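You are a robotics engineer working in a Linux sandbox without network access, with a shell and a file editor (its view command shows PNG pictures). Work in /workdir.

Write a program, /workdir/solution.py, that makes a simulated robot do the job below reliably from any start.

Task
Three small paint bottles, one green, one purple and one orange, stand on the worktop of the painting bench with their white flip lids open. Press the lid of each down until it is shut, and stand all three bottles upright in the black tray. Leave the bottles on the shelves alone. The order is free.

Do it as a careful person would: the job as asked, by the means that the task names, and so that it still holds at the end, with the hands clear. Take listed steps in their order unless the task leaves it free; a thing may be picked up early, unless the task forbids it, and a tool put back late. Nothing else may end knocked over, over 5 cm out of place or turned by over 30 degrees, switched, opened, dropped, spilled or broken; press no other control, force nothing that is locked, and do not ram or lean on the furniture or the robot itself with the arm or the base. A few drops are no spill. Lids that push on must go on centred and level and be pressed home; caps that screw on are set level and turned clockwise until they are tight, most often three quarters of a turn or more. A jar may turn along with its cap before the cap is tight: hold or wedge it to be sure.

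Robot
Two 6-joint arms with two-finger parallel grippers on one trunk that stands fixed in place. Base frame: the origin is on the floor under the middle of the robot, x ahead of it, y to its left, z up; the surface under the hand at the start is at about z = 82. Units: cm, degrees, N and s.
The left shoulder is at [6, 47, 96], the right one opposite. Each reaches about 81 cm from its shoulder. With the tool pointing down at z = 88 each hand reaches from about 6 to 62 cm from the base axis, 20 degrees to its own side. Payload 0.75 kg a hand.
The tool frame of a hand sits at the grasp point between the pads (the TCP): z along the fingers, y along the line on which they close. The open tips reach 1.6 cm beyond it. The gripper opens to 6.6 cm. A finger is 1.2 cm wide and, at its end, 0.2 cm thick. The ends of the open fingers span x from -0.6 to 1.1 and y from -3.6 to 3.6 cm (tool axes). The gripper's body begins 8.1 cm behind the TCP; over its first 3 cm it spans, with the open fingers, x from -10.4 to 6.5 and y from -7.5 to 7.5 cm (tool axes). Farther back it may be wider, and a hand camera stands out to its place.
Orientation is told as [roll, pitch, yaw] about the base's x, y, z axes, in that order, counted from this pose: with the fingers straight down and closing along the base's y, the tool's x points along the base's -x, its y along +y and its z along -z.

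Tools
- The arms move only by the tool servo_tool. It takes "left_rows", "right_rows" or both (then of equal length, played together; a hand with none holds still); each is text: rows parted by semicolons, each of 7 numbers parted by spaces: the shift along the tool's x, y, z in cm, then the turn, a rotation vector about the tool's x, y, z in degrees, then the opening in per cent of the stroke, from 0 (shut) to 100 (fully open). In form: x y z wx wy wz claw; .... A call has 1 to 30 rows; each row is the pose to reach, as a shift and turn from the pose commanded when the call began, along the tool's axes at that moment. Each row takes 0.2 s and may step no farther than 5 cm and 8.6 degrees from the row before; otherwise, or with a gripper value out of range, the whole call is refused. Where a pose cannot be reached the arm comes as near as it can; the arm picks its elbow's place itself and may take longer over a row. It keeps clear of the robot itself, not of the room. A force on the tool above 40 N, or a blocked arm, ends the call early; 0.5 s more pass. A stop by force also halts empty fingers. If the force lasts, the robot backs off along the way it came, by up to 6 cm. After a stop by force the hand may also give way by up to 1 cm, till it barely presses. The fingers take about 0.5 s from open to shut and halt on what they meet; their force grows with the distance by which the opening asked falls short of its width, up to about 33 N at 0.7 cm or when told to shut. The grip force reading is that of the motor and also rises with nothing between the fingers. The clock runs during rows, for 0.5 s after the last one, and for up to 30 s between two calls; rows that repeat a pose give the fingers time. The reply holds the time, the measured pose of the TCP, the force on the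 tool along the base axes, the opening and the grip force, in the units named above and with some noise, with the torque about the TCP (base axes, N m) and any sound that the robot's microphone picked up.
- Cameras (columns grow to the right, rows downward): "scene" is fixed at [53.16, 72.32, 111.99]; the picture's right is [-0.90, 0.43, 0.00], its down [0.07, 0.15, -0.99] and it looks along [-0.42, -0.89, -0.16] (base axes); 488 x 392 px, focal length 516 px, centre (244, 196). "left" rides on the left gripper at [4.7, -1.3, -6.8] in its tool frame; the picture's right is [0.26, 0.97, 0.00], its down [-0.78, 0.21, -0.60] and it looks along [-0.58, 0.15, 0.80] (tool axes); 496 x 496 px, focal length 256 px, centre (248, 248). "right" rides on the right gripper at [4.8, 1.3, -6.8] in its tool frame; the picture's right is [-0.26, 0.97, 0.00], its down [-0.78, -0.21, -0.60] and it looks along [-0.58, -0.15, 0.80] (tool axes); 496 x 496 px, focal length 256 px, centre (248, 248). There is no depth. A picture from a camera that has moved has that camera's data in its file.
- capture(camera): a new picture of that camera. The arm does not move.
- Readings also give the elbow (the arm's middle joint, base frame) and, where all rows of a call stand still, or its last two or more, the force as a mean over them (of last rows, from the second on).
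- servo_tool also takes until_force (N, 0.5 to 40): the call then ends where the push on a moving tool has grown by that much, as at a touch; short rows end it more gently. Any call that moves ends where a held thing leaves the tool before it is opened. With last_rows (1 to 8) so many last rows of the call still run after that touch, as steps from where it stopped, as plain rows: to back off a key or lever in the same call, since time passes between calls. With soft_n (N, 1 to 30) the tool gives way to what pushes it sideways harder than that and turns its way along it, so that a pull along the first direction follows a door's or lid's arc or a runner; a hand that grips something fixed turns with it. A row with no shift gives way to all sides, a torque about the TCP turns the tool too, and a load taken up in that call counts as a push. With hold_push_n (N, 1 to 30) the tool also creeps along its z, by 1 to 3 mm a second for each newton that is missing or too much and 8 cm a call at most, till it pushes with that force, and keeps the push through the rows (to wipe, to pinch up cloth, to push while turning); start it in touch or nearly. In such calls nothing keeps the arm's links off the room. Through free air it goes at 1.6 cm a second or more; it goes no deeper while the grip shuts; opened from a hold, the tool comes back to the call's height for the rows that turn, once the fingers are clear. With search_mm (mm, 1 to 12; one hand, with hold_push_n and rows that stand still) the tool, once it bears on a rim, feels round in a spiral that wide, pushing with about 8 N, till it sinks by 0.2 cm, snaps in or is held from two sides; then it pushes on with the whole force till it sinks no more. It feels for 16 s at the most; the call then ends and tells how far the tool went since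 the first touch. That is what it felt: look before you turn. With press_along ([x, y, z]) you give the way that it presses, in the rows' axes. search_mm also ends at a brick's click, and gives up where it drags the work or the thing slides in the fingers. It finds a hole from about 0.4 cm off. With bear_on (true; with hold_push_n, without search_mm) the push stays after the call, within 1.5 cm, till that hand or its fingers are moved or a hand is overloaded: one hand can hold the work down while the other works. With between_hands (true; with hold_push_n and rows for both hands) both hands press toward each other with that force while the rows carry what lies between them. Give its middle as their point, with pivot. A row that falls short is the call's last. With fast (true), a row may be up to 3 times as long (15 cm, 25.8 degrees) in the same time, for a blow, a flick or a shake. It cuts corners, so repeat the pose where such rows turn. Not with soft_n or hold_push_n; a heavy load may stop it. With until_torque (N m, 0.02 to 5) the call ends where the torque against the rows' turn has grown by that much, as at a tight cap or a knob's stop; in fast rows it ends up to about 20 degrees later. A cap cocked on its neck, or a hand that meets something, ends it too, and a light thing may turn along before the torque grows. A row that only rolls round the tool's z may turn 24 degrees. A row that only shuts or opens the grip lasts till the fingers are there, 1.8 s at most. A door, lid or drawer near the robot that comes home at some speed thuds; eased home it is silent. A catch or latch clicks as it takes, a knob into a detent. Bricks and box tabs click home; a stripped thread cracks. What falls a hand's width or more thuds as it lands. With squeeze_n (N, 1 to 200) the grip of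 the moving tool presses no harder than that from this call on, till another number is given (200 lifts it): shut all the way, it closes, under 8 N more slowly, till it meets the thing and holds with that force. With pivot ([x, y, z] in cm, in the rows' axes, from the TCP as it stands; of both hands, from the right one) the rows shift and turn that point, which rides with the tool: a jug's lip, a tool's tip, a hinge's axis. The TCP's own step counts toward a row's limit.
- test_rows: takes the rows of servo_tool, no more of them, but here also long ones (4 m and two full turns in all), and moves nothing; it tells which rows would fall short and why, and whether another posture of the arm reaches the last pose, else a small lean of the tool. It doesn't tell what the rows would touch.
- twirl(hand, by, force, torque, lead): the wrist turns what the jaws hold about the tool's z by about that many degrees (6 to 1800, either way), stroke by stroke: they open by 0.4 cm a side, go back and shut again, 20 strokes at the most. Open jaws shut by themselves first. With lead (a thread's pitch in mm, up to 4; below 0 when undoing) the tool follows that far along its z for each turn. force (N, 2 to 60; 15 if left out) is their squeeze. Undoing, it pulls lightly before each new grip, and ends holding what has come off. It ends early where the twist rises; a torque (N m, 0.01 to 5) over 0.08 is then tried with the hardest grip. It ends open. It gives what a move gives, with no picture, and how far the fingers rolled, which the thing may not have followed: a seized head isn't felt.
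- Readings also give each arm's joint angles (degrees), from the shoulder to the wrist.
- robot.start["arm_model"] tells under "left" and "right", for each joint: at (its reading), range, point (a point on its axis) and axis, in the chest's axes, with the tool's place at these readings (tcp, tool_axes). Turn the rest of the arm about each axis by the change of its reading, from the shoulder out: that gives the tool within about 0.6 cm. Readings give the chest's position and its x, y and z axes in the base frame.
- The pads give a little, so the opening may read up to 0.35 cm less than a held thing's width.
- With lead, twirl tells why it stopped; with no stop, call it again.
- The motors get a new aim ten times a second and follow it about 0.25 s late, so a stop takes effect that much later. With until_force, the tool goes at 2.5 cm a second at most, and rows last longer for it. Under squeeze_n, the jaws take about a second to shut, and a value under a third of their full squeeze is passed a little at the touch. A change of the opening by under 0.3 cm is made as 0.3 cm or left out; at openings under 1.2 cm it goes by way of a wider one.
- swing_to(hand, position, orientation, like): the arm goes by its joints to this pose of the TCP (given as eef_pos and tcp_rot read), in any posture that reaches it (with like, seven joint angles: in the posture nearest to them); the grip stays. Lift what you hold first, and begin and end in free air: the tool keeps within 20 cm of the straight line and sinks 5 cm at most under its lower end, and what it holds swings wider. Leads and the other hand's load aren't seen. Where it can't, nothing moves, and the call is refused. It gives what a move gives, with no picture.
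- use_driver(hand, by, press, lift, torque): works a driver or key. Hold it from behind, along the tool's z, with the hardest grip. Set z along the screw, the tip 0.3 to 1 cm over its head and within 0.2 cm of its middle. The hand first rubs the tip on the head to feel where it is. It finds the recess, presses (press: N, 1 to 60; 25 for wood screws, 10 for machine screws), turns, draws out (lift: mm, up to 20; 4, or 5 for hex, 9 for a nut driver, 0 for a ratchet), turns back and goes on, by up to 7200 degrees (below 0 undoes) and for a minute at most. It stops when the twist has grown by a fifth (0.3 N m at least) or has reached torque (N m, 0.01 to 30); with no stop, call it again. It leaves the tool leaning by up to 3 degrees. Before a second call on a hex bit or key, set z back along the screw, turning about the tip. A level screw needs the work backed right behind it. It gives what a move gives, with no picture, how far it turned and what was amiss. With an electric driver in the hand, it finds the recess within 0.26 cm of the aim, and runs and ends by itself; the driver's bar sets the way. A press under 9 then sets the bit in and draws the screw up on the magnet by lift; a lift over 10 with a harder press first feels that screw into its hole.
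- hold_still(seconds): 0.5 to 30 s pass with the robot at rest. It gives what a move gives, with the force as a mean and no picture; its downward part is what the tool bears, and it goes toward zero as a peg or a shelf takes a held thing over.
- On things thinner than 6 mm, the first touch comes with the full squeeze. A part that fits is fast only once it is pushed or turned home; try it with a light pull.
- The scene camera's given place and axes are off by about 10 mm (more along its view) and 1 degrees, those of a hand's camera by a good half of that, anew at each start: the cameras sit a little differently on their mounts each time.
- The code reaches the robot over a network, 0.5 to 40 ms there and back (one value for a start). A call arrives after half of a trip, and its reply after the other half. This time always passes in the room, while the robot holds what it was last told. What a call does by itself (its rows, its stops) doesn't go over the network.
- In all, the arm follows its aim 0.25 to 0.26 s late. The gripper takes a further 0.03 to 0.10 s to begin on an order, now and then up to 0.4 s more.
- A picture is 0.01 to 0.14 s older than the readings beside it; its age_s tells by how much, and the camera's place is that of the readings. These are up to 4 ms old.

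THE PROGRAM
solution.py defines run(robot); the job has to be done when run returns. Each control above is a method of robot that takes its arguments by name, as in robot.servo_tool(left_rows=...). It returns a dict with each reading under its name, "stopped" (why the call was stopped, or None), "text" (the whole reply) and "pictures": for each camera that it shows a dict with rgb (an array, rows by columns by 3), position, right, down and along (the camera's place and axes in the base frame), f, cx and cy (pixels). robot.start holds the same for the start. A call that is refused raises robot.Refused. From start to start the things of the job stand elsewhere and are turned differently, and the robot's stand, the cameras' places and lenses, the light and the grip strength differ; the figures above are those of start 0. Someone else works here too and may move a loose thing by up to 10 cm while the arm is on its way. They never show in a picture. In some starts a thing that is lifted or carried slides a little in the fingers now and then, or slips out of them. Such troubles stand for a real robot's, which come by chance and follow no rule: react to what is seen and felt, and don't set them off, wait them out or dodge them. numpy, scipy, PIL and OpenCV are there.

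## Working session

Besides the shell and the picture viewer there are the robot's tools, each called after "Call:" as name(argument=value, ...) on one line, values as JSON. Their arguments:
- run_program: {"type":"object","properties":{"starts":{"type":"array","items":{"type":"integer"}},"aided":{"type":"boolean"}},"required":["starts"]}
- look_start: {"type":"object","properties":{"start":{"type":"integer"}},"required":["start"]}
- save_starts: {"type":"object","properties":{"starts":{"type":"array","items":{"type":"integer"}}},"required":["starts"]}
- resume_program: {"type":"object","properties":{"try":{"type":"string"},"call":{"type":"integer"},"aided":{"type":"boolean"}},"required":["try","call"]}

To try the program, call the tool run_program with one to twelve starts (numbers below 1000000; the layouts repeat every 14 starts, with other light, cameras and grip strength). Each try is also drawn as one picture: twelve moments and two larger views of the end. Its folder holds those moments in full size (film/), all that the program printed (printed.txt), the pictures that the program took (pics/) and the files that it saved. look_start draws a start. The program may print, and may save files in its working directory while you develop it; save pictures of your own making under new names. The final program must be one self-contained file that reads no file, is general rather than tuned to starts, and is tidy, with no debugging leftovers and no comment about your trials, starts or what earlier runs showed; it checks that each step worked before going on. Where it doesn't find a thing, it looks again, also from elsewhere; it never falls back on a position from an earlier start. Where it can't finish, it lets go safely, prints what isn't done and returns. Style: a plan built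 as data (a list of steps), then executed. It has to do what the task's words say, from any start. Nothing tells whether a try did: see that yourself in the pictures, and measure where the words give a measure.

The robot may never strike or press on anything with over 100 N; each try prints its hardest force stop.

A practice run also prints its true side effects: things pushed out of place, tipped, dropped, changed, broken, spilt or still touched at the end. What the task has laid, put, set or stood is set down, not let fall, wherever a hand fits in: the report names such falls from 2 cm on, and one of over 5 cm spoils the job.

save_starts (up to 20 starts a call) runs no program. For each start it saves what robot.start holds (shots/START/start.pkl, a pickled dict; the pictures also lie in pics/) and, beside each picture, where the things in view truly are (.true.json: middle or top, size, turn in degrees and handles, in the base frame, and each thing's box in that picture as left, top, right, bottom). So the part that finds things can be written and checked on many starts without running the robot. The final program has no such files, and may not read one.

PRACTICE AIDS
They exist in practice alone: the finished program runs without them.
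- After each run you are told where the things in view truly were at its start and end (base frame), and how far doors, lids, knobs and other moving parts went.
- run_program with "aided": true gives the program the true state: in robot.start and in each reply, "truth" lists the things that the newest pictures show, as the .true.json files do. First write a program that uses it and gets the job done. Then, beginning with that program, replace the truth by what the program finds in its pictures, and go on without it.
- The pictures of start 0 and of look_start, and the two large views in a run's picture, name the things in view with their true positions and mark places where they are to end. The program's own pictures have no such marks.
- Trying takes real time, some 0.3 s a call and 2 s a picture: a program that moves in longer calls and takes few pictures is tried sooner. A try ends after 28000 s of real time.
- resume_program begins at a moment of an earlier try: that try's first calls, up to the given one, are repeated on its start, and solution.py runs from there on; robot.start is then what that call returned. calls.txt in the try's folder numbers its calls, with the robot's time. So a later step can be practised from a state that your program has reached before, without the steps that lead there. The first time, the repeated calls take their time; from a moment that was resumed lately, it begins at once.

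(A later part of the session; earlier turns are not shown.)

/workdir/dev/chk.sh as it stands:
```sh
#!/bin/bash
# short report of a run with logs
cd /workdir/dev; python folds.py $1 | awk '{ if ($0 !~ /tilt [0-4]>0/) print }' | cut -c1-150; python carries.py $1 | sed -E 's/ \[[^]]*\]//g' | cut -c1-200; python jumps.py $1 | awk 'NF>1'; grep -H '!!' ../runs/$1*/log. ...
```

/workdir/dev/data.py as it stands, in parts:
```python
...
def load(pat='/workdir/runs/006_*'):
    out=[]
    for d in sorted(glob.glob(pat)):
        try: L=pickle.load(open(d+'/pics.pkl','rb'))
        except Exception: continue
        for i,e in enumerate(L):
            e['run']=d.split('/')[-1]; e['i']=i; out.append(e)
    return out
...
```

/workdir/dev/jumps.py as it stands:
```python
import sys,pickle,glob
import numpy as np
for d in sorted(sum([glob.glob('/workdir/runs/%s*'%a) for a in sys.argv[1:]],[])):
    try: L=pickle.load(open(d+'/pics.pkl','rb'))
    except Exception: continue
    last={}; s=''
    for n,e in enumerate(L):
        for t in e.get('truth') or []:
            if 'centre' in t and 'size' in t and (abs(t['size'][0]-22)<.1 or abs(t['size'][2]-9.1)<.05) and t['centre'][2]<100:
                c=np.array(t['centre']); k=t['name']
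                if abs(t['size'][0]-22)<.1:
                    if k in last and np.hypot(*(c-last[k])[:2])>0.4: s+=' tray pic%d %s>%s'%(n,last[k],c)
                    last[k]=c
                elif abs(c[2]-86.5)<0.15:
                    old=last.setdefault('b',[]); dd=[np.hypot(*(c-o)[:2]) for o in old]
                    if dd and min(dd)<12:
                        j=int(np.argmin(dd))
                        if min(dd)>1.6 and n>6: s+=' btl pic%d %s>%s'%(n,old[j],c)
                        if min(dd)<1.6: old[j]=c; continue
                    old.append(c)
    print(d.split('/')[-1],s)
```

Call:
run_program(starts=[146,18,1074,1042,1047,1014], aided=true)

```text
start 146: the program ran to its end; ended at 417 s after 236 calls; force stops 0; side effects: none; picture: runs/025_start146/film.png
truly, at the start (base frame, cm): flip lid middle [36.4, 24.4, 92.4], turned to 100.0 degrees (shut 0.0, open 150.0); settled paint bottle middle [36.4, 26.3, 86.5], turned 179.0 degrees; block tray top [37.5, -12.1, 82.4], turned 85.0 degrees; flip lid middle [45.4, -40.2, 92.4], turned to 100.0 degrees (shut 0.0, open 150.0); settled paint bottle middle [47.3, -39.8, 86.5], turned 100.0 degrees; flip lid middle [31.1, 5.3, 92.4], turned to 100.0 degrees (shut 0.0, open 150.0); settled paint bottle middle [29.4, 4.5, 86.5], turned -64.0 degrees; soil block tray middle [37.5, -12.1, 83.2], turned 85.0 degrees; wide paint brush middle [53.8, 3.7, 83.1], turned 0.0 degrees; blue paint jar middle [57.0, 20.0, 84.6], turned -90.0 degrees; wide paint brush middle [56.5, 3.5, 83.1], turned 0.0 degrees; ceramic brush rest middle [58.0, 4.5, 82.3], turned -90.0 degrees; wide paint brush middle [59.2, 3.3, 83.1], turned 0.0 degrees; yellow paint jar middle [57.0, 27.5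, 84.6], turned -90.0 degrees; medium clay pot middle [59.5, -16.0, 87.3], turned 147.0 degrees; wide paint brush middle [61.9, 3.1, 83.1], turned 0.0 degrees
truly, at the end (base frame, cm): flip lid middle [35.1, -5.7, 92.0], turned to -0.0 degrees (shut 0.0, open 150.0); settled paint bottle middle [35.1, -5.7, 86.9], turned 155.0 degrees; block tray top [37.5, -12.1, 82.4], turned 85.0 degrees; flip lid middle [34.0, -18.0, 92.0], turned to -0.0 degrees (shut 0.0, open 150.0); settled paint bottle middle [34.0, -18.0, 86.9], turned -150.0 degrees; flip lid middle [40.0, -12.2, 92.0], turned to -0.0 degrees (shut 0.0, open 150.0); settled paint bottle middle [40.1, -12.2, 86.9], turned -66.0 degrees; river pebble middle [57.0, -41.9, 83.1], turned 104.0 degrees; copper plant tag middle [55.5, -52.0, 82.1], turned -84.0 degrees; red paint jar middle [57.0, 35.0, 84.6], turned -90.0 degrees; copper plant tag middle [55.5, -61.0, 82.1], turned -88.0 degrees; banded clay pot middle [61.0, -30.0, 87.3], turned -91.0 degrees; yellow paint jar middle [57.0, 27.5, 84.6], turned -90.0 degrees; tags and pebbles drawer middle [43.4, -45.3, 69.7], slid to 0.0 (shut 0.0, open 33.0); soil block tray middle [37.5, -12.1, 83.2], turned 85.0 degrees; blue paint jar middle [57.0, 20.0, 84.6], turned -90.0 degrees
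truly, parts that move: flip lid turns from 0 (shut) to 150 (open) degrees: 100 at the start, 100 to 100.1 on the way, 100.1 at the end; flip lid turns from 0 (shut) to 150 (open) degrees: 100 at the start, 100 to 100.1 on the way, 100.1 at the end; flip lid turns from 0 (shut) to 150 (open) degrees: 100 at the start, 100 to 100 on the way, 100 at the end; tags and pebbles drawer slides from 0 (shut) to 330 (open) mm: 0 at the start, 0 to 0 on the way, 0 at the end; markers drawer slides from 0 (shut) to 330 (open) mm: 0 at the start, 0 to 0 on the way, 0 at the end; flip lid turns from 0 (shut) to 150 (open) degrees: 100.1 at the start, 70.4 to 100.1 on the way, 70.4 at the end; flip lid turns from 0 (shut) to 150 (open) degrees: 70.8 at the start, 70.4 to 70.8 on the way, 70.4 at the end; flip lid turns from 0 (shut) to 150 (open) degrees: 41.2 at the start, -0 to 41.2 on the way, -0 at the end
put_in_tray: the right arm was stopped in row 6 (right hand): the held thing left the tool; the commanded pose is now the measured one

start 18: the program ran to its end; ended at 580 s after 318 calls; force stops 0; side effects: none; picture: runs/025_start18/film.png
truly, at the start (base frame, cm): flip lid middle [42.8, 7.9, 92.4], turned to 100.0 degrees (shut 0.0, open 150.0); settled paint bottle middle [43.3, 6.0, 86.5], turned 16.0 degrees; block tray top [35.8, -14.9, 82.4], turned -117.0 degrees; flip lid middle [50.1, -41.9, 92.4], turned to 100.0 degrees (shut 0.0, open 150.0); settled paint bottle middle [49.9, -40.0, 86.5], turned -173.0 degrees; flip lid middle [37.4, 15.4, 92.4], turned to 100.0 degrees (shut 0.0, open 150.0); settled paint bottle middle [36.9, 13.5, 86.5], turned -14.0 degrees; soil block tray middle [35.8, -14.9, 83.2], turned -117.0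 degrees; medium clay pot middle [59.5, -21.0, 87.3], turned 148.0 degrees; banded clay pot middle [61.0, -35.0, 87.3], turned -91.0 degrees; wide paint brush middle [53.8, -1.3, 83.1], turned 0.0 degrees; wide paint brush middle [56.5, -1.5, 83.1], turned 0.0 degrees; blue paint jar middle [57.0, 15.0, 84.6], turned -90.0 degrees; ceramic brush rest middle [58.0, -0.5, 82.3], turned -90.0 degrees; wide paint brush middle [59.2, -1.7, 83.1], turned 0.0 degrees; yellow paint jar middle [57.0, 22.5, 84.6], turned -90.0 degrees
truly, at the end (base frame, cm): flip lid middle [38.1, -15.2, 92.0], turned to -0.0 degrees (shut 0.0, open 150.0); settled paint bottle middle [38.1, -15.1, 86.9], turned -9.0 degrees; block tray top [35.8, -14.9, 82.4], turned -117.0 degrees; flip lid middle [29.8, -18.8, 92.0], turned to -0.0 degrees (shut 0.0, open 150.0); settled paint bottle middle [29.8, -18.8, 86.9], turned -148.0 degrees; flip lid middle [36.6, -7.8, 92.0], turned to -0.0 degrees (shut 0.0, open 150.0); settled paint bottle middle [36.6, -7.8, 86.9], turned 76.0 degrees; river pebble middle [57.0, -46.9, 83.1], turned 104.0 degrees; copper plant tag middle [55.5, -57.0, 82.1], turned -84.0 degrees; banded clay pot middle [61.0, -35.0, 87.3], turned -91.0 degrees; soil block tray middle [35.8, -14.9, 83.2], turned -117.0 degrees; tags and pebbles drawer middle [43.4, -50.3, 69.7], slid to 0.0 (shut 0.0, open 33.0); copper plant tag middle [55.5, -66.0, 82.1], turned -88.0 degrees; medium clay pot middle [59.5, -21.0, 87.3], turned 148.0 degrees
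truly, parts that move: flip lid turns from 0 (shut) to 150 (open) degrees: 100 at the start, 100 to 100 on the way, 100 at the end; flip lid turns from 0 (shut) to 150 (open) degrees: 100 at the start, 70.1 to 100 on the way, 70.1 at the end; flip lid turns from 0 (shut) to 150 (open) degrees: 100 at the start, 100 to 100 on the way, 100 at the end; brushes drawer slides from 0 (shut) to 330 (open) mm: 0 at the start, 0 to 0 on the way, 0 at the end; tags and pebbles drawer slides from 0 (shut) to 330 (open) mm: 0 at the start, 0 to 0 on the way, 0 at the end; dryer switch turns from 0 (shut) to 44 (open) degrees: -0 at the start, -0 to -0 on the way, -0 at the end; banding wheel speed dial turns from 0 (shut) to 140 (open) degrees: 0 at the start, 0 to 0 on the way, 0 at the end; markers drawer slides from 0 (shut) to 330 (open) mm: 0 at the start, 0 to 0 on the way, 0 at the end
put_in_tray: the tray is not where it was
put_in_tray: the left arm was stopped in row 6 (left hand): the held thing left the tool; the commanded pose is now the measured one
put_in_tray: the spot in the tray is not free

start 1074: the program ran to its end; ended at 387 s after 224 calls; force stops 0; side effects: none; picture: runs/025_start1074/film.png
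truly, at the start (base frame, cm): flip lid middle [38.3, 34.4, 92.4], turned to 100.0 degrees (shut 0.0, open 150.0); settled paint bottle middle [36.7, 33.3, 86.5], turned -56.0 degrees; block tray top [38.2, 1.1, 82.4], turned 76.0 degrees; flip lid middle [32.1, -32.1, 92.4], turned to 100.0 degrees (shut 0.0, open 150.0); settled paint bottle middle [33.0, -30.4, 86.5], turned 152.0 degrees; flip lid middle [32.6, 25.2, 92.4], turned to 100.0 degrees (shut 0.0, open 150.0); settled paint bottle middle [30.8, 25.8, 86.5], turned -110.0 degrees; soil block tray middle [38.2, 1.1, 83.2], turned 76.0 degrees; medium clay pot middle [59.5, -11.0, 87.3], turned 148.0 degrees; wide paint brush middle [53.8, 8.7, 83.1], turned 0.0 degrees; blue paint jar middle [57.0, 25.0, 84.6], turned -90.0 degrees; wide paint brush middle [56.5, 8.5, 83.1], turned 0.0 degrees; yellow paint jar middle [57.0, 32.5, 84.6], turned -90.0 degrees; ceramic brush rest middle [58.0, 9.5, 82.3], turned -90.0 degrees; wide paint brush middle [59.2, 8.3, 83.1], turned 0.0 degrees; banded clay pot middle [61.0, -25.0, 87.3], turned -91.0 degrees
truly, at the end (base frame, cm): flip lid middle [42.3, 6.5, 92.0], turned to -0.0 degrees (shut 0.0, open 150.0); settled paint bottle middle [42.3, 6.6, 86.9], turned -33.0 degrees; block tray top [38.2, 1.1, 82.4], turned 77.0 degrees; flip lid middle [39.7, -5.8, 92.0], turned to -0.0 degrees (shut 0.0, open 150.0); settled paint bottle middle [39.6, -5.9, 86.9], turned 154.0 degrees; flip lid middle [35.4, 1.6, 92.0], turned to -0.0 degrees (shut 0.0, open 150.0); settled paint bottle middle [35.5, 1.5, 86.9], turned -126.0 degrees; copper plant tag middle [55.5, -47.0, 82.1], turned -84.0 degrees; river pebble middle [57.0, -36.9, 83.1], turned 104.0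 degrees; copper plant tag middle [55.5, -56.0, 82.1], turned -88.0 degrees; tags and pebbles drawer middle [43.4, -40.3, 69.7], slid to 0.0 (shut 0.0, open 33.0); blue paint jar middle [57.0, 25.0, 84.6], turned -90.0 degrees; banded clay pot middle [61.0, -25.0, 87.3], turned -91.0 degrees; painted pebble middle [57.1, -68.1, 83.1], turned 131.0 degrees
truly, parts that move: flip lid turns from 0 (shut) to 150 (open) degrees: 100 at the start, 70.9 to 100 on the way, 71 at the end; flip lid turns from 0 (shut) to 150 (open) degrees: 100 at the start, 100 to 100 on the way, 100 at the end; flip lid turns from 0 (shut) to 150 (open) degrees: 100 at the start, 100 to 100 on the way, 100 at the end; tags and pebbles drawer slides from 0 (shut) to 330 (open) mm: 0 at the start, 0 to 0 on the way, 0 at the end; markers drawer slides from 0 (shut) to 330 (open) mm: 0 at the start, 0 to 0 on the way, 0 at the end; flip lid turns from 0 (shut) to 150 (open) degrees: 100.2 at the start, 100.2 to 100.2 on the way, 100.2 at the end; flip lid turns from 0 (shut) to 150 (open) degrees: 71.6 at the start, 71.6 to 72.1 on the way, 72.1 at the end; flip lid turns from 0 (shut) to 150 (open) degrees: 72.3 at the start, 72.3 to 72.3 on the way, 72.3 at the end
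put_in_tray: the green bottle has slid in the fingers

start 1042: the program ran to its end; ended at 463 s after 268 calls; force stops 0; side effects: none; picture: runs/025_start1042/film.png
truly, at the start (base frame, cm): flip lid middle [36.4, 24.4, 92.4], turned to 100.0 degrees (shut 0.0, open 150.0); settled paint bottle middle [36.4, 26.3, 86.5], turned 179.0 degrees; block tray top [37.5, -12.1, 82.4], turned 85.0 degrees; flip lid middle [45.4, -40.2, 92.4], turned to 100.0 degrees (shut 0.0, open 150.0); settled paint bottle middle [47.3, -39.8, 86.5], turned 100.0 degrees; flip lid middle [31.1, 5.3, 92.4], turned to 100.0 degrees (shut 0.0, open 150.0); settled paint bottle middle [29.4, 4.5, 86.5], turned -64.0 degrees; wide paint brush middle [53.8, 3.7, 83.1], turned 0.0 degrees; soil block tray middle [37.5, -12.1, 83.2], turned 85.0 degrees; wide paint brush middle [56.5, 3.5, 83.1], turned 0.0 degrees; blue paint jar middle [57.0, 20.0, 84.6], turned -90.0 degrees; ceramic brush rest middle [58.0, 4.5, 82.3], turned -90.0 degrees; wide paint brush middle [59.2, 3.3, 83.1], turned 0.0 degrees; yellow paint jar middle [57.0, 27.5, 84.6], turned -90.0 degrees; wide paint brush middle [61.9, 3.1, 83.1], turned 0.0 degrees; markers drawer middle [43.4, 10.0, 69.7], slid to 0.0 (shut 0.0, open 33.0)
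truly, at the end (base frame, cm): flip lid middle [35.5, -9.8, 92.0], turned to -0.0 degrees (shut 0.0, open 150.0); settled paint bottle middle [35.5, -9.8, 86.9], turned -125.0 degrees; flip lid middle [38.0, -22.8, 92.0], turned to -0.0 degrees (shut 0.0, open 150.0); settled paint bottle middle [38.1, -22.9, 86.9], turned -162.0 degrees; river pebble middle [57.0, -41.9, 83.1], turned 104.0 degrees; copper plant tag middle [55.5, -52.0, 82.1], turned -84.0 degrees; red paint jar middle [57.0, 35.0, 84.6], turned -90.0 degrees; soil block tray middle [38.2, -16.3, 83.2], turned 90.0 degrees; copper plant tag middle [55.5, -61.0, 82.1], turned -88.0 degrees; yellow paint jar middle [57.0, 27.5, 84.6], turned -90.0 degrees; banded clay pot middle [61.0, -30.0, 87.3], turned -91.0 degrees; tags and pebbles drawer middle [43.4, -45.3, 69.7], slid to 0.0 (shut 0.0, open 33.0); blue paint jar middle [57.0, 20.0, 84.6], turned -90.0 degrees
truly, parts that move: flip lid turns from 0 (shut) to 150 (open) degrees: 100 at the start, 99.9 to 100 on the way, 99.9 at the end; flip lid turns from 0 (shut) to 150 (open) degrees: 100 at the start, -0 to 100 on the way, -0 at the end; flip lid turns from 0 (shut) to 150 (open) degrees: 100 at the start, 71.3 to 100 on the way, 71.3 at the end; markers drawer slides from 0 (shut) to 330 (open) mm: 0 at the start, 0 to 0 on the way, 0 at the end; dryer switch turns from 0 (shut) to 44 (open) degrees: -0 at the start, -0 to -0 on the way, -0 at the end; tags and pebbles drawer slides from 0 (shut) to 330 (open) mm: 0 at the start, 0 to 0 on the way, 0 at the end; flip lid turns from 0 (shut) to 150 (open) degrees: 100.2 at the start, 100.2 to 100.2 on the way, 100.2 at the end; flip lid turns from 0 (shut) to 150 (open) degrees: 71.6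 at the start, 71.6 to 71.6 on the way, 71.6 at the end
put_in_tray: the left arm was stopped in row 6 (left hand): the held thing left the tool; the commanded pose is now the measured one
put_in_tray: the green bottle has slid in the fingers

start 1047: the program ran to its end; ended at 388 s after 232 calls; force stops 0; side effects: none; picture: runs/025_start1047/film.png
truly, at the start (base frame, cm): flip lid middle [47.7, 16.7, 92.4], turned to 100.0 degrees (shut 0.0, open 150.0); settled paint bottle middle [49.1, 15.4, 86.5], turned 46.0 degrees; block tray top [37.7, -1.7, 82.4], turned -97.0 degrees; flip lid middle [44.9, -19.7, 92.4], turned to 100.0 degrees (shut 0.0, open 150.0); settled paint bottle middle [43.1, -19.2, 86.5], turned -106.0 degrees; flip lid middle [33.6, 17.2, 92.4], turned to 100.0 degrees (shut 0.0, open 150.0); settled paint bottle middle [32.0, 16.1, 86.5], turned -54.0 degrees; soil block tray middle [37.7, -1.7, 83.2], turned -97.0 degrees; blue paint jar middle [57.0, 20.0, 84.6], turned -90.0 degrees; yellow paint jar middle [57.0, 27.5, 84.6], turned -90.0 degrees; wide paint brush middle [53.8, 3.7, 83.1], turned 0.0 degrees; medium clay pot middle [59.5, -16.0, 87.3], turned 148.0 degrees; red paint jar middle [57.0, 35.0, 84.6], turned -90.0 degrees; wide paint brush middle [56.5, 3.5, 83.1], turned 0.0 degrees; ceramic brush rest middle [58.0, 4.5, 82.3], turned -90.0 degrees; wide paint brush middle [59.2, 3.3, 83.1], turned 0.0 degrees
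truly, at the end (base frame, cm): flip lid middle [34.9, -0.5, 92.0], turned to -0.0 degrees (shut 0.0, open 150.0); settled paint bottle middle [34.9, -0.4, 86.9], turned 60.0 degrees; block tray top [37.7, -1.7, 82.4], turned -97.0 degrees; flip lid middle [37.1, -8.2, 92.0], turned to -0.0 degrees (shut 0.0, open 150.0); settled paint bottle middle [37.1, -8.2, 86.9], turned -90.0 degrees; flip lid middle [41.8, 4.6, 92.0], turned to -0.0 degrees (shut 0.0, open 150.0); settled paint bottle middle [41.9, 4.6, 86.9], turned -56.0 degrees; river pebble middle [57.0, -41.9, 83.1], turned 104.0 degrees; copper plant tag middle [55.5, -52.0, 82.1], turned -84.0 degrees; red paint jar middle [57.0, 35.0, 84.6], turned -90.0 degrees; copper plant tag middle [55.5, -61.0, 82.1], turned -88.0 degrees; banded clay pot middle [61.0, -30.0, 87.3], turned -91.0 degrees; yellow paint jar middle [57.0, 27.5, 84.6], turned -90.0 degrees; tags and pebbles drawer middle [43.4, -45.3, 69.7], slid to 0.0 (shut 0.0, open 33.0); blue paint jar middle [57.0, 20.0, 84.6], turned -90.0 degrees
truly, parts that move: flip lid turns from 0 (shut) to 150 (open) degrees: 100 at the start, 100 to 100 on the way, 100 at the end; flip lid turns from 0 (shut) to 150 (open) degrees: 100 at the start, 100 to 100 on the way, 100 at the end; flip lid turns from 0 (shut) to 150 (open) degrees: 100 at the start, 100 to 100 on the way, 100 at the end; tags and pebbles drawer slides from 0 (shut) to 330 (open) mm: 0 at the start, 0 to 0 on the way, 0 at the end; dryer switch turns from 0 (shut) to 44 (open) degrees: -0 at the start, -0 to -0 on the way, -0 at the end; flip lid turns from 0 (shut) to 150 (open) degrees: 99.9 at the start, 99.9 to 99.9 on the way, 99.9 at the end; flip lid turns from 0 (shut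) to 150 (open) degrees: 71.1 at the start, -0 to 71.2 on the way, -0 at the end; flip lid turns from 0 (shut) to 150 (open) degrees: 70.8 at the start, 70.8 to 70.8 on the way, 70.8 at the end
put_in_tray: the green bottle has slid in the fingers

start 1014: the program ran to its end; ended at 379 s after 219 calls; force stops 0; side effects: none; picture: runs/025_start1014/film.png
truly, at the start (base frame, cm): flip lid middle [36.4, 24.4, 92.4], turned to 100.0 degrees (shut 0.0, open 150.0); settled paint bottle middle [36.4, 26.3, 86.5], turned 179.0 degrees; block tray top [37.5, -12.1, 82.4], turned 85.0 degrees; flip lid middle [45.4, -40.2, 92.4], turned to 100.0 degrees (shut 0.0, open 150.0); settled paint bottle middle [47.3, -39.8, 86.5], turned 100.0 degrees; flip lid middle [31.1, 5.3, 92.4], turned to 100.0 degrees (shut 0.0, open 150.0); settled paint bottle middle [29.4, 4.5, 86.5], turned -64.0 degrees; soil block tray middle [37.5, -12.1, 83.2], turned 85.0 degrees; medium clay pot middle [59.5, -16.0, 87.3], turned 147.0 degrees; banded clay pot middle [61.0, -30.0, 87.3], turned -91.0 degrees; river pebble middle [57.0, -41.9, 83.1], turned 104.0 degrees; wide paint brush middle [53.8, 3.7, 83.1], turned 0.0 degrees; wide paint brush middle [56.5, 3.5, 83.1], turned 0.0 degrees; blue paint jar middle [57.0, 20.0, 84.6], turned -90.0 degrees; wide paint brush middle [59.2, 3.3, 83.1], turned 0.0 degrees; ceramic brush rest middle [58.0, 4.5, 82.3], turned -90.0 degrees
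truly, at the end (base frame, cm): flip lid middle [35.1, -5.5, 92.0], turned to -0.0 degrees (shut 0.0, open 150.0); settled paint bottle middle [35.1, -5.5, 86.9], turned 152.0 degrees; block tray top [37.5, -12.1, 82.4], turned 85.0 degrees; flip lid middle [33.8, -18.2, 92.0], turned to -0.0 degrees (shut 0.0, open 150.0); settled paint bottle middle [33.8, -18.3, 86.9], turned -136.0 degrees; flip lid middle [40.0, -12.3, 92.0], turned to -0.0 degrees (shut 0.0, open 150.0); settled paint bottle middle [40.1, -12.3, 86.9], turned -86.0 degrees; river pebble middle [57.0, -41.9, 83.1], turned 104.0 degrees; copper plant tag middle [55.5, -52.0, 82.1], turned -84.0 degrees; red paint jar middle [57.0, 35.0, 84.6], turned -90.0 degrees; copper plant tag middle [55.5, -61.0, 82.1], turned -88.0 degrees; yellow paint jar middle [57.0, 27.5, 84.6], turned -90.0 degrees; banded clay pot middle [61.0, -30.0, 87.3], turned -91.0 degrees; tags and pebbles drawer middle [43.4, -45.3, 69.7], slid to 0.0 (shut 0.0, open 33.0); soil block tray middle [37.5, -12.1, 83.2], turned 85.0 degrees; blue paint jar middle [57.0, 20.0, 84.6], turned -90.0 degrees
truly, parts that move: flip lid turns from 0 (shut) to 150 (open) degrees: 100 at the start, 100 to 100 on the way, 100 at the end; flip lid turns from 0 (shut) to 150 (open) degrees: 100 at the start, 99.8 to 100 on the way, 99.8 at the end; flip lid turns from 0 (shut) to 150 (open) degrees: 100 at the start, 100 to 100 on the way, 100 at the end; tags and pebbles drawer slides from 0 (shut) to 330 (open) mm: 0 at the start, 0 to 0 on the way, 0 at the end; markers drawer slides from 0 (shut) to 330 (open) mm: 0 at the start, 0 to 0 on the way, 0 at the end; flip lid turns from 0 (shut) to 150 (open) degrees: 100 at the start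, 70.1 to 100 on the way, 70.1 at the end; flip lid turns from 0 (shut) to 150 (open) degrees: 70.5 at the start, 70.1 to 70.5 on the way, 70.1 at the end; flip lid turns from 0 (shut) to 150 (open) degrees: 39.2 at the start, -0 to 39.2 on the way, -0 at the end
```

```bash
cd /workdir/dev; ./chk.sh 025; grep -n 'tray\|!!\|>> ' ../runs/025_start1042/log.txt | cut -c1-200 | head -120
```

```text
start146 pur  (right ([180 15 0] 26.6) stray [ 0.2  0.1 -0.1] lid 74.2>29.3>28.6 tilt 8>0 up 0.1 shift 1.8 fz 5
025_start1014 r ora yaw65 lean10 | z4.5 d0.9 t0 m0.99 | z4.5 d1.0 t0 m0.99 | z4.4 d1.0 t1 m0.99 |
025_start1014 r pur yaw9 lean10 | z4.4 d1.1 t1 m0.98 | z4.5 d1.1 t1 m0.97 | z4.3 d1.2 t2 m0.97 | z4.5 d1.2 t2 m0.93 |
025_start1014 l gre yaw-34 lean20 | z4.5 d1.5 t0 m0.97 | z4.0 d1.5 t1 m0.97 | z4.1 d1.6 t1 m0.97 | z4.2 d1.7 t1 m0.94 |
025_start1042 r ora yaw65 lean10 | z4.5 d1.2 t0 m0.99 | z4.5 d1.2 t0 m0.88 | z4.5 d1.2 t0 m0.96 |
025_start1042 r pur yaw11 lean10 | z4.2 d1.2 t0 m0.98 | z4.3 d1.3 t1 m0.98 | z4.2 d1.3 t2 m0.97 | z4.2 d1.3 t2 m0.91 |
025_start1042 l gre yaw-64 lean30 | !! the left arm was stopped in row 6 (left hand): the held thing left the tool; the commanded pose is now the measured one z0.1 d1.9 t0 m0.79 |
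025_start1042 l gre yaw-3 lean30 | z1.9 d4.0 t3 m0.88 | !! the green bottle has slid in the fingers z1.9 d4.0 t3 m0.88 |
025_start1042 l gre yaw-109 lean30 | z4.3 d1.8 t0 m0.95 | z4.0 d1.8 t1 m0.95 | z4.1 d1.8 t2 m0.94 | z4.4 d1.7 t3 m0.95 |
025_start1047 r pur yaw37 lean10 | z4.4 d1.4 t0 m0.98 | z4.2 d1.5 t0 m0.94 |
025_start1047 l ora yaw-50 lean10 | z4.4 d1.3 t0 m0.99 | z4.4 d1.2 t0 m0.99 | z4.6 d1.2 t0 m0.99 |
025_start1047 l gre yaw-36 lean10 | z0.0 d1.2 t0 m0.95 | !! the green bottle has slid in the fingers z0.0 d1.2 t0 m0.95 |
025_start1047 l gre yaw-81 lean10 | z4.4 d1.0 t0 m0.98 | z4.4 d1.0 t3 m0.93 | z4.5 d0.9 t5 m0.91 |
025_start1074 l ora yaw-41 lean10 | z4.3 d1.3 t0 m0.99 | z4.7 d1.4 t1 m0.99 | z4.4 d1.3 t1 m0.99 |
025_start1074 r pur yaw31 lean10 | z4.4 d1.2 t0 m0.98 | z4.4 d1.3 t0 m0.98 | z4.7 d1.3 t0 m0.95 |
025_start1074 l gre yaw-25 lean10 | z4.3 d1.2 t0 m0.98 | z4.3 d1.2 t0 m0.92 | !! the green bottle has slid in the fingers z4.3 d1.2 t0 m0.93 |
025_start1074 l gre yaw-70 lean10 | z4.3 d1.2 t0 m0.97 | z4.4 d1.2 t2 m0.94 |
025_start146 r ora yaw66 lean10 | !! the right arm was stopped in row 6 (right hand): the held thing left the tool; the commanded pose is now the measured one z0.1 d1.1 t0 m0.97 |
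025_start146 r ora yaw35 lean15 | z4.4 d1.1 t0 m0.99 | z4.6 d1.2 t0 m0.99 | z4.4 d1.2 t1 m0.99 |
025_start146 r pur yaw10 lean10 | z4.2 d1.0 t0 m0.98 | z4.3 d1.1 t1 m0.97 | z4.3 d1.2 t1 m0.97 | z4.1 d1.2 t2 m0.93 |
025_start146 l gre yaw-34 lean20 | z4.4 d1.6 t0 m0.97 | z4.0 d1.7 t1 m0.96 | z4.2 d1.7 t0 m0.96 | z4.1 d1.9 t2 m0.94 |
025_start18 r gre yaw55 lean30 | z5.1 d1.7 t1 m0.92 | z4.2 d1.6 t1 m0.91 | z4.1 d1.5 t2 m0.89 |
025_start18 l ora yaw-47 lean25 | z4.4 d1.7 t0 m0.99 | z4.0 d1.6 t0 m0.98 | z4.4 d1.6 t1 m0.98 | !! the tray is not where it was z4.1 d1.6 t0 m0.99 |
025_start18 l ora yaw-47 lean25 | !! the left arm was stopped in row 6 (left hand): the held thing left the tool; the commanded pose is now the measured one z0.1 d1.4 t0 m0.96 |
025_start18 r pur yaw10 lean10 | z4.5 d1.2 t0 m0.98 | z4.4 d1.3 t1 m0.97 | z4.2 d1.3 t1 m0.95 | z4.3 d1.3 t1 m0.94 |
025_start18 l ora yaw-93 lean30 | z4.3 d1.5 t0 m0.98 | z4.2 d1.5 t0 m0.98 | z4.4 d1.4 t0 m0.98 | !! the spot in the tray is not free z4.2 d1.5 t0 m0.98 |
025_start18 l ora yaw-93 lean30 | z4.4 d1.6 t0 m0.98 | z4.4 d1.4 t1 m0.97 | z4.6 d1.3 t1 m0.98 |
025_start1042  btl pic19 [29.6  4.8 86.6]>[34.9 -3.5 86.6] tray pic19 [ 37.5 -12.1  83.2]>[ 38.2 -16.1  83.2]
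025_start1074  btl pic53 [31.  26.  86.6]>[39.3 19.3 86.5]
025_start146  btl pic37 [ 47.4 -39.8  86.5]>[ 45.5 -39.9  86.5]
025_start1042: 327.3 !! put_in_tray the left arm was stopped in row 6 (left hand): the held thing left the tool; the commanded pose is now the measured one
025_start1042: 368.8 !! put_in_tray the green bottle has slid in the fingers
025_start1047: 296.3 !! put_in_tray the green bottle has slid in the fingers
025_start1074: 312.5 !! put_in_tray the green bottle has slid in the fingers
025_start146: 113.6 !! put_in_tray the right arm was stopped in row 6 (right hand): the held thing left the tool; the commanded pose is now the measured one
025_start18: 252.8 !! put_in_tray the tray is not where it was
025_start18: 307.4 !! put_in_tray the left arm was stopped in row 6 (left hand): the held thing left the tool; the commanded pose is now the measured one
025_start18: 477.2 !! put_in_tray the spot in the tray is not free
3:  15.2 >> find_things 
4:  15.2 >> search  <generator object Job.find_things.<locals>.<genexpr> at 0x7f355890a330>
9:  24.1    find_tray pic5 -> <tray [ 37.2 -11.8  81.5] 84 s0.00> 0.2s
10:  24.1    record_tray  pic5 <tray [ 37.2 -11.8  81.5] 84 s0.00> -> None 0.0s
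11:  24.1 >> make_ready  orange
12:  24.1 >> inspect  orange
15:  32.1    find_tray pic6 -> <tray [ 37.9 -12.7  82.1] 88 s0.00> 0.2s
16:  32.1    record_tray  pic6 <tray [ 37.9 -12.7  82.1] 88 s0.00> -> None 0.0s
18:  32.1 >> shut_lid  orange
19:  32.1 >> fold  <orange [29.2  4.  91.4] h29 lid100 tilt0>
36:  57.1 >> fold  <orange [29.5  4.5 91.4] h28 lid71 tilt0>
50:  74.9 >> press  <orange [29.6  4.8 91.4] h28 lid42 tilt0>
58:  88.8 >> put_in_tray  orange
59:  88.8 >> inspect_tray  orange
60:  96.0    find_tray pic14 -> <tray [ 37.3 -12.2  81.6] 84 s0.00> 0.2s
61:  96.0    record_tray  pic14 <tray [ 37.3 -12.2  81.6] 84 s0.00> -> None 0.0s
62:  96.0 >> carry  <orange [29.5  4.4 91.3] h24 lid0 tilt0> 
64:  96.0 >> pick  right <orange [29.5  4.4 91.3] h24 lid0 tilt0> R(yaw65 lean10)
80: 120.5    record_tray  pic20 <tray [ 38.  -16.5  82.1] 88 s0.00> -> None 0.0s
82: 120.5 >> set_down  [ 40.9 -15.5  82.4]
88: 131.4 >> confirm  orange
89: 131.4 >> inspect  orange
93: 134.6 >> make_ready  purple
94: 134.6 >> inspect  purple
97: 140.1 >> shut_lid  purple
98: 140.1 >> fold  <purple [ 47.4 -39.8  91.2] h-171 lid98 tilt0>
113: 161.6 >> fold  <purple [ 47.4 -39.9  91.1] h-172 lid67 tilt0>
130: 183.4 >> press  <purple [ 47.4 -39.8  91.2] h-173 lid44 tilt0>
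140: 198.9 >> put_in_tray  purple
141: 198.9 >> inspect_tray  purple
143: 202.6    find_tray pic30 -> <tray [ 37.9 -16.4  81.7] 89 s0.00> 0.2s
144: 202.6    record_tray  pic30 <tray [ 37.9 -16.4  81.7] 89 s0.00> -> None 0.0s
146: 202.6 >> carry  <purple [ 47.1 -39.   90.9] h-176 lid0 tilt0> 
148: 202.6 >> pick  right <purple [ 47.1 -39.   90.9] h-176 lid0 tilt0> R(yaw11 lean10)
164: 229.0    record_tray  pic37 <tray [ 37.9 -16.2  82.1] 89 s0.00> -> None 0.0s
166: 229.0 >> set_down  [ 37.8 -22.8  82.4]
172: 239.1 >> confirm  purple
173: 239.1 >> inspect  purple
177: 241.2    find_tray pic38 -> <tray [ 37.9 -16.   82.2] 89 s0.00> 0.2s
179: 241.2 >> make_ready  green
180: 241.2 >> inspect  green
183: 249.8 >> shut_lid  green
184: 249.8 >> fold  <green [36.5 25.9 91.3] h-87 lid98 tilt0>
201: 273.6 >> fold  <green [36.  25.9 90.8] h-88 lid72 tilt0>
215: 291.3 >> press  <green [36.3 25.9 90.9] h-88 lid42 tilt0>
224: 304.9 >> put_in_tray  green
225: 304.9 >> inspect_tray  green
228: 310.5    find_tray pic47 -> <tray [ 37.9 -16.4  81.7] 89 s0.00> 0.2s
229: 310.5    record_tray  pic47 <tray [ 37.9 -16.4  81.7] 89 s0.00> -> None 0.0s
232: 310.5 >> carry  <green [36.8 26.2 91. ] h-87 lid0 tilt0> 
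234: 310.5 >> pick  left <green [36.8 26.2 91. ] h-87 lid0 tilt0> R(yaw-64 lean30)
244: 327.3 !! pick the left arm was stopped in row 6 (left hand): the held thing left the tool; the commanded pose is now the measured one
245: 327.3 !! carry the left arm was stopped in row 6 (left hand): the held thing left the tool; the commanded pose is now the measured one
246: 327.3 !! put_in_tray the left arm was stopped in row 6 (left hand): the held thing left the tool; the commanded pose is now the measured one
247: 327.3 >> recover 
248: 327.3 >> put_back 
250: 327.3 >> set_down  [37.2 26.1 82. ]
255: 336.1 >> find_things 
256: 336.1 >> search  <generator object Job.find_things.<locals>.<genexpr> at 0x7f35567f2f60>
258: 339.3 >> make_ready  green
259: 339.3 >> inspect  green
262: 343.2 >> shut_lid  green
263: 343.2 >> put_in_tray  green
264: 343.2 >> inspect_tray  green
267: 349.4    find_tray pic55 -> <tray [ 37.9 -16.4  81.7] 89 s0.00> 0.2s
268: 349.4    record_tray  pic55 <tray [ 37.9 -16.4  81.7] 89 s0.00> -> None 0.0s
271: 349.4 >> carry  <green [37.4 26.4 91. ] h78 lid0 tilt0> 
273: 349.4 >> pick  left <green [37.4 26.4 91. ] h78 lid0 tilt0> R(yaw-3 lean30)
287: 368.8 !! pick the green bottle has slid in the fingers
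288: 368.8 !! carry the green bottle has slid in the fingers
289: 368.8 !! put_in_tray the green bottle has slid in the fingers
290: 368.8 >> recover 
291: 368.8 >> put_back 
293: 368.8 >> set_down  [37.8 26.6 82. ]
299: 379.0 >> find_things 
300: 379.0 >> search  <generator object Job.find_things.<locals>.<genexpr> at 0x7f355660f6b0>
302: 382.0 >> make_ready  green
303: 382.0 >> inspect  green
306: 385.8    find_tray pic63 -> <tray [ 40.5 -19.   83.2] 93 s0.00> 0.2s
308: 385.8 >> shut_lid  green
309: 385.8 >> put_in_tray  green
310: 385.8 >> inspect_tray  green
313: 394.4    find_tray pic64 -> <tray [ 37.9 -16.4  81.7] 89 s0.00> 0.2s
314: 394.4    record_tray  pic64 <tray [ 37.9 -16.4  81.7] 89 s0.00> -> None 0.0s
317: 394.4 >> carry  <green [37.9 25.8 91.4] h17 lid0 tilt0> 
319: 394.4 >> pick  left <green [37.9 25.8 91.4] h17 lid0 tilt0> R(yaw-109 lean30)
337: 427.2    record_tray  pic71 <tray [ 38.4 -16.6  82.1] 93 s0.00> -> None 0.0s
339: 427.2 >> set_down  [ 35.5 -10.   82.4]
345: 437.2 >> confirm  green
346: 437.2 >> inspect  green
350: 445.5 >> confirm  orange
351: 445.5 >> inspect  orange
355: 449.4 >> confirm  purple
356: 449.4 >> inspect  purple
360: 451.7 >> confirm  green
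361: 451.7 >> inspect  green
```

View /workdir/runs/025_start1042/film.png

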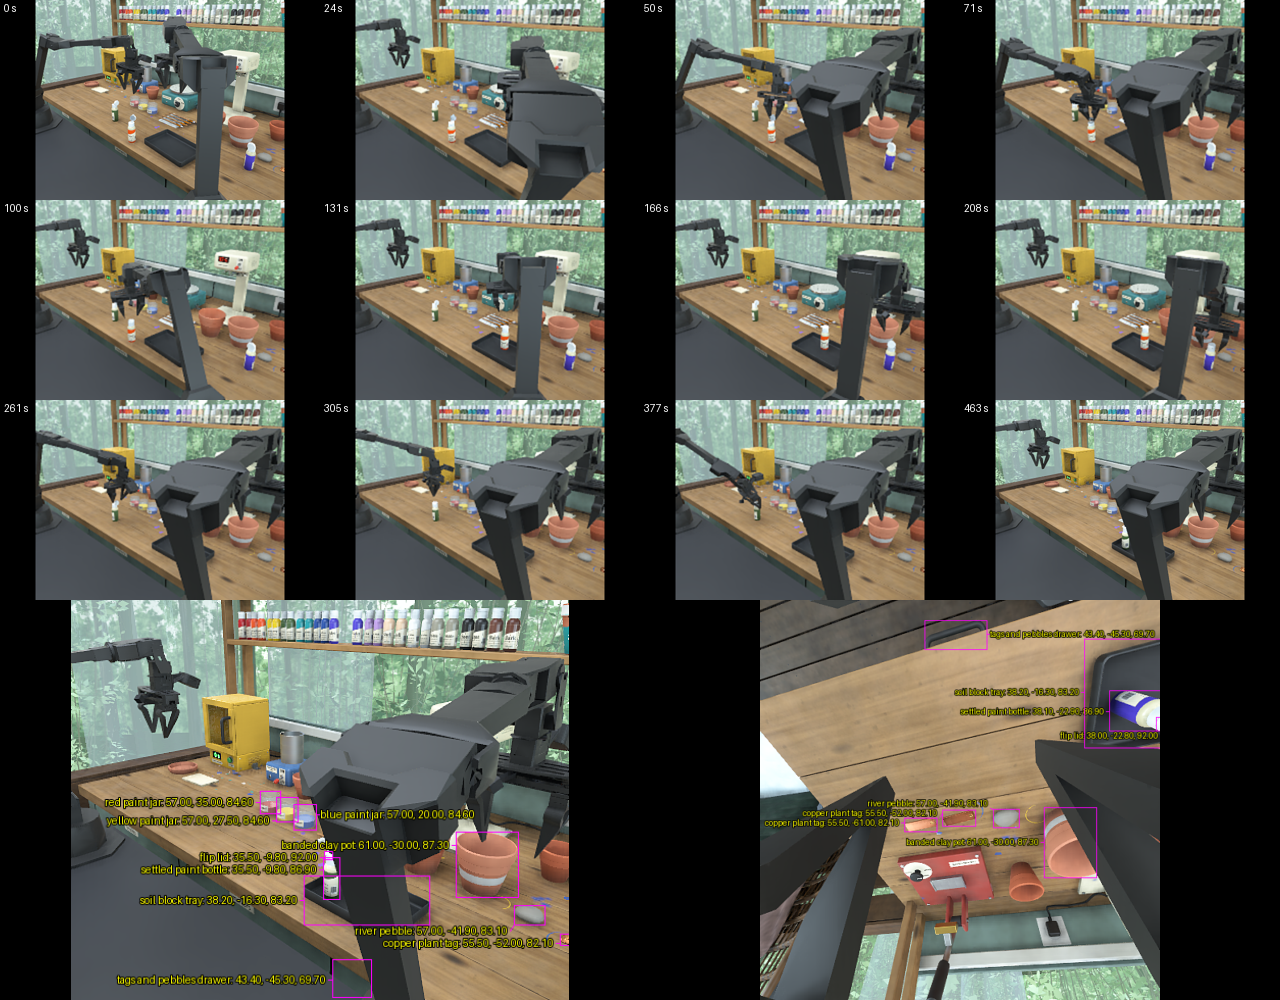

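```bash
cd /workdir/dev; sed -n 62,92p ../runs/025_start1042/log.txt | cut -c1-230; python - <<'E'
import pickle,numpy as np
np.set_printoptions(suppress=True,precision=2,linewidth=200)
P=pickle.load(open('../runs/025_start1042/pics.pkl','rb'))
for i in range(14,23):
    p=P[i]; print(i,p['side'],round(p['t'],1),p['p'],[(t['name'][:12],t['centre'],t.get('yaw'),t.get('tilt')) for t in p['truth'] if 'soil' in t['name'] or 'bottle' in t['name']])
E
cat ../runs/025_start1042/calls.txt | sed -n 55,80p | cut -c1-200
```

```text
  96.0 >> carry  <orange [29.5  4.4 91.3] h24 lid0 tilt0> 
  96.0    carry  <orange [29.5  4.4 91.3] h24 lid0 tilt0>  -> (right R(yaw65 lean10)) 0.2s
  96.0 >> pick  right <orange [29.5  4.4 91.3] h24 lid0 tilt0> R(yaw65 lean10)
  99.7       . r [28.7   3.07 95.95] [-0.5, -10.2, 66.0] w 5.21 f [2.9, 4.0, 7.4]  lid -0.0 btl [29.6, 4.9, 86.5] tilt 0 h 25.0 
  99.7    track  pic15 orange 3.0 -> <orange [29.9  4.7 91. ] h24 lid0 tilt0> 0.1s
 101.5       . r [29.53  3.98 91.51] [-0.2, -9.3, 65.8] w 5.21 f [-10.4, -21.0, -1.1]  lid -0.0 btl [29.6, 4.9, 86.5] tilt 0 h 25.0 
 102.5       . r [29.73  4.22 92.34] [0.1, -11.1, 65.5] w 5.21 f [11.8, 26.5, 1.4]  lid -0.0 btl [29.6, 4.9, 86.5] tilt 0 h 25.0 
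 103.4       . r [29.66  4.   91.57] [0.0, -9.9, 65.4] w 5.21 f [2.0, 3.4, 4.9]  lid -0.0 btl [29.6, 4.9, 86.5] tilt 0 h 25.0 
 103.4    track  pic16 orange 1.5 -> <orange [30.1  4.7 90.9] h24 lid0 tilt0> 0.1s
 105.0       . r [30.01  4.73 87.62] [0.0, -9.6, 65.4] w 5.21 f [0.0, -1.0, 4.6]  lid -0.0 btl [29.6, 4.9, 86.5] tilt 0 h 25.0 
 106.0       . r [30.1   4.79 87.74] [0.1, -10.2, 65.3] w 5.21 f [10.9, 24.2, -1.4]  lid -0.0 btl [29.6, 4.9, 86.5] tilt 0 h 25.0 
 108.3       . r [30.13  4.76 87.79] [0.0, -10.3, 65.3] w 3.04 f [11.1, 23.3, -0.1]  lid -0.0 btl [29.6, 4.8, 86.6] tilt 0 h 24.0 
 110.1       . r [30.13  4.76 92.22] [0.1, -10.4, 65.3] w 3.04 f [-1.1, -0.3, -10.5]  lid -0.0 btl [29.7, 4.8, 91.0] tilt 0 h 24.0 
 110.1    load pic18 slip [-0.04  0.    0.49] match 0.99 <orange [30.1  4.7 95.3] h25 lid0 tilt0>
 115.2       . r [35.15 -3.85 92.43] [-0.3, -10.7, 55.4] w 2.49 f [4.4, 6.5, -6.0]  lid 0.0 btl [34.9, -3.5, 86.6] tilt 1 h 12.0 
 115.2    load pic19 slip [-4.42  0.23 -4.29] match 0.88 <orange [35.1 -4.  91.1] h16 lid0 tilt5>
 120.5       . r [ 40.18 -12.59  96.74] [0.0, -10.7, 45.3] w 2.49 f [16.3, 16.0, 0.5]  lid 0.0 btl [40.0, -12.3, 90.8] tilt 1 h 2.0 
 120.5    load pic20 slip [-4.32  0.03 -0.49] match 0.96 <orange [ 40.2 -12.6  95.6] h4 lid0 tilt2>
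 120.5    record_tray  pic20 <tray [ 38.  -16.5  82.1] 88 s0.00> -> None 0.0s
 120.5    sight_spot  pic20 [ 40.  -12.5  82.4] -> [ 40.9 -15.5  82.4] 0.1s
 120.5 >> set_down  [ 40.9 -15.5  82.4]
 123.6       . r [ 40.84 -15.46  96.46] [-1.3, -10.0, 45.5] w 2.49 f [15.6, 14.9, 1.4]  lid 0.0 btl [40.7, -15.4, 90.5] tilt 1 h 2.0 
 125.1       . r [ 40.9  -15.52  93.53] [-1.3, -9.5, 45.6] w 2.49 f [2.6, 3.2, 6.0]  lid 0.0 btl [40.7, -15.4, 87.6] tilt 1 h 2.0 
 126.8       . r [ 41.15 -15.37  92.87] [-1.3, -10.6, 45.5] w 2.48 f [8.3, 7.3, 18.8]  lid -0.0 btl [40.9, -15.3, 87.0] tilt 2 h 2.0 
 127.8       . r [ 41.15 -15.35  92.89] [-1.3, -10.6, 45.5] w 2.48 f [1.8, 1.7, -2.0]  lid -0.0 btl [40.9, -15.3, 87.0] tilt 2 h 2.0 
 129.3       . r [ 41.14 -15.36  92.9 ] [-1.3, -10.6, 45.5] w 5.17 f [1.5, 2.6, -2.5]  lid -0.0 btl [40.8, -15.4, 86.9] tilt 0 h 2.0 
 131.4 >> confirm  orange
 131.4 >> inspect  orange
 134.6    find_bottle pic21 green False -> <green [36.5 27.9 91.5] h-89 lid100 tilt2> a22 e15 s0.88 0.2s
 134.6    find_bottle pic21 orange False -> <orange [ 40.7 -15.2  91.6] h2 lid-0 tilt2> a9 e6 s0.76 0.2s
 134.6    track  pic21 orange 3.0 -> <orange [ 40.7 -15.3  91.7] h2 lid-0 tilt0> 0.1s
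14 right 96.0 [ 34.01 -16.96 105.13] [('settled pain', [36.4, 26.3, 86.5], 179.0, 0), ('settled pain', [47.3, -39.8, 86.5], 100.0, 0), ('settled pain', [29.6, 4.9, 86.5], -65.0, 0), ('soil block t', [37.5, -12.1, 83.2], 85.0, 0)]
15 right 99.7 [28.7   3.07 95.95] [('settled pain', [36.4, 26.3, 86.5], 179.0, 0), ('settled pain', [47.3, -39.8, 86.5], 100.0, 0), ('settled pain', [29.6, 4.9, 86.5], -65.0, 0), ('soil block t', [37.5, -12.1, 83.2], 85.0, 0)]
16 right 103.4 [29.66  4.   91.57] [('settled pain', [36.4, 26.3, 86.5], 179.0, 0), ('settled pain', [47.3, -39.8, 86.5], 100.0, 0), ('settled pain', [29.6, 4.9, 86.5], -65.0, 0), ('soil block t', [37.5, -12.1, 83.2], 85.0, 0)]
17 right 108.3 [30.13  4.76 87.79] [('settled pain', [36.4, 26.3, 86.5], 179.0, 0), ('settled pain', [47.3, -39.8, 86.5], 100.0, 0), ('settled pain', [29.6, 4.8, 86.6], -66.0, 0), ('soil block t', [37.5, -12.1, 83.2], 85.0, 0)]
18 right 110.1 [30.13  4.76 92.22] [('settled pain', [36.4, 26.3, 86.5], 179.0, 0), ('settled pain', [47.3, -39.8, 86.5], 100.0, 0), ('settled pain', [29.7, 4.8, 91.0], -66.0, 0), ('soil block t', [37.5, -12.1, 83.2], 85.0, 0)]
19 right 115.2 [35.15 -3.85 92.43] [('settled pain', [36.4, 26.3, 86.5], 179.0, 0), ('settled pain', [47.3, -39.8, 86.5], 100.0, 0), ('settled pain', [34.9, -3.5, 86.6], -78.0, 1), ('soil block t', [38.2, -16.1, 83.2], 89.0, 0)]
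20 right 120.5 [ 40.18 -12.59  96.74] [('settled pain', [36.4, 26.3, 86.5], 179.0, 0), ('settled pain', [47.3, -39.8, 86.5], 100.0, 0), ('settled pain', [40.0, -12.3, 90.8], -88.0, 1), ('soil block t', [38.2, -16.4, 83.2], 90.0, 0)]
21 right 134.6 [ 41.73 -16.74  99.76] [('settled pain', [36.4, 26.3, 86.5], 179.0, 0), ('settled pain', [47.3, -39.8, 86.5], 100.0, 0), ('settled pain', [40.8, -15.4, 86.9], -88.0, 0), ('soil block t', [38.2, -16.3, 83.2], 90.0, 0)]
22 right 140.1 [ 45.64 -40.6   99.55] [('settled pain', [36.4, 26.3, 86.5], 179.0, 0), ('settled pain', [47.3, -39.8, 86.5], 100.0, 0), ('settled pain', [40.8, -15.4, 86.9], -88.0, 0), ('soil block t', [38.2, -16.3, 83.2], 90.0, 0)]
55 96.0 s capture
56 99.7 s servo_tool
57 99.7 s capture
58 101.5 s servo_tool
59 102.5 s servo_tool
60 103.4 s servo_tool
61 103.4 s capture
62 105.0 s servo_tool
63 106.0 s servo_tool
64 108.3 s servo_tool
65 108.3 s capture
66 110.1 s servo_tool
67 110.1 s capture
68 115.2 s servo_tool
69 115.2 s capture
70 120.5 s servo_tool
71 120.5 s capture
72 123.6 s servo_tool
73 125.1 s servo_tool
74 126.8 s servo_tool
75 127.8 s servo_tool
76 129.3 s servo_tool
77 131.4 s servo_tool
78 134.6 s servo_tool
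79 134.6 s capture
80 140.1 s servo_tool
```

```bash
cd /workdir/dev; grep -n -B8 -A1 '!! sight_spot' ../runs/025_start18/log.txt | cut -c1-200; cat show.py
```

```text
156- 241.1       . l [37.34 13.28 88.24] [-0.2, -25.5, -46.9] w 3.1 f [-6.5, 6.8, 3.5]  lid -0.0 btl [37.1, 13.3, 86.6] tilt 0 h 76.0 
157- 243.0       . l [37.2  13.33 92.6 ] [-0.3, -25.6, -46.9] w 3.1 f [-0.7, 0.3, -10.8]  lid -0.0 btl [37.0, 13.4, 90.9] tilt 0 h 76.0 
158- 243.0    load pic36 slip [0.02 0.02 0.43] match 0.99 <orange [37.1 13.4 95.7] h73 lid0 tilt0>
159- 248.2       . l [36.87  3.45 92.11] [-0.1, -25.6, -53.4] w 3.1 f [-10.2, 16.0, -1.9]  lid -0.0 btl [36.6, 3.4, 90.5] tilt 0 h 70.0 
160- 248.2    load pic37 slip [0.05 0.01 0.05] match 0.98 <orange [36.8  3.6 95.3] h68 lid0 tilt0>
161- 252.8       . l [36.22 -6.9  92.5 ] [-0.1, -25.9, -60.4] w 3.1 f [-12.9, 23.0, -3.4]  lid -0.0 btl [36.0, -6.9, 90.9] tilt 1 h 63.0 
162- 252.8    load pic38 slip [0.   0.02 0.1 ] match 0.98 <orange [36.1 -6.8 95.6] h59 lid0 tilt0>
163- 252.8    track  pic38 green 2.5 -> None 0.1s
164: 252.8 !! sight_spot the tray is not where it was
165- 252.8 !! carry the tray is not where it was
--
334- 466.9    load pic70 slip [0. 0. 0.] match 0.98 <orange [37.2 12.5 95.6] h15 lid0 tilt0>
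335- 472.1       . l [36.48  3.04 92.16] [-0.7, -30.1, -91.2] w 3.07 f [-8.3, 10.9, 0.3]  lid -0.0 btl [36.4, 3.3, 90.7] tilt 0 h 91.0 
336- 472.1    load pic71 slip [0. 0. 0.] match 0.98 <orange [36.5  3.1 95.4] h16 lid0 tilt0>
337- 477.2       . l [36.24 -6.69 92.27] [-0.4, -30.1, -90.8] w 3.07 f [-14.9, 21.1, -2.8]  lid -0.0 btl [36.2, -6.4, 90.9] tilt 0 h 92.0 
338- 477.2    load pic72 slip [-0.08  0.02  1.14] match 0.98 <orange [36.2 -6.7 95.5] h15 lid0 tilt1>
339- 477.2    track  pic72 purple 2.5 -> None 0.0s
340- 477.2    track  pic72 green 2.5 -> None 0.1s
341- 477.2    record_tray  pic72 <tray [ 35.7 -15.7  81.5] 63 s0.00> -> None 0.0s
342: 477.2 !! sight_spot the spot in the tray is not free
343- 477.2 !! carry the spot in the tray is not free
import sys,pickle
sys.path.insert(0,'/workdir/dev')
from data import *
from lib import *
# show.py RUN zoom/full n n n ...
run=sys.argv[1]; mode=sys.argv[2]; L=pickle.load(open('/workdir/runs/%s/pics.pkl'%run,'rb')); ims=[]
for n in map(int,sys.argv[3:]):
    e=L[n]; P=Picture(e['pic'],e['corr'])
    if mode=='full': M=np.array([[1.,0,0],[0,1,0]]); size=496
    else:
        fs=[f for f in e['fits'] if len(f[1])==3]
        c=P.project(fs[-1][1][0].mean(0)) if fs else np.array([248,120]); M=np.array([[2.5,0,160-2.5*c[0]],[0,2.5,190-2.5*c[1]]]); size=320
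    im=cv2.warpAffine(e['pic']['rgb'],M,(size,size),flags=cv2.INTER_CUBIC)
    for name,parts in (e['fits'] if mode=='full' else fs[-1:]):
        for part,col in zip(parts,((255,0,0),(0,255,255),(0,0,255))):
            cv2.polylines(im,[np.int32(cv2.convexHull(np.float32(np.clip(P.project(part),-2000,2000)*M[0,0]+M[:,2]))*16)],True,col,1,cv2.LINE_AA,4)
    ims.append(label(im,'pic%d t=%.0f'%(n,e['t'])))
sheet(ims,cols=min(len(ims),4 if mode=='full' else 6))
```

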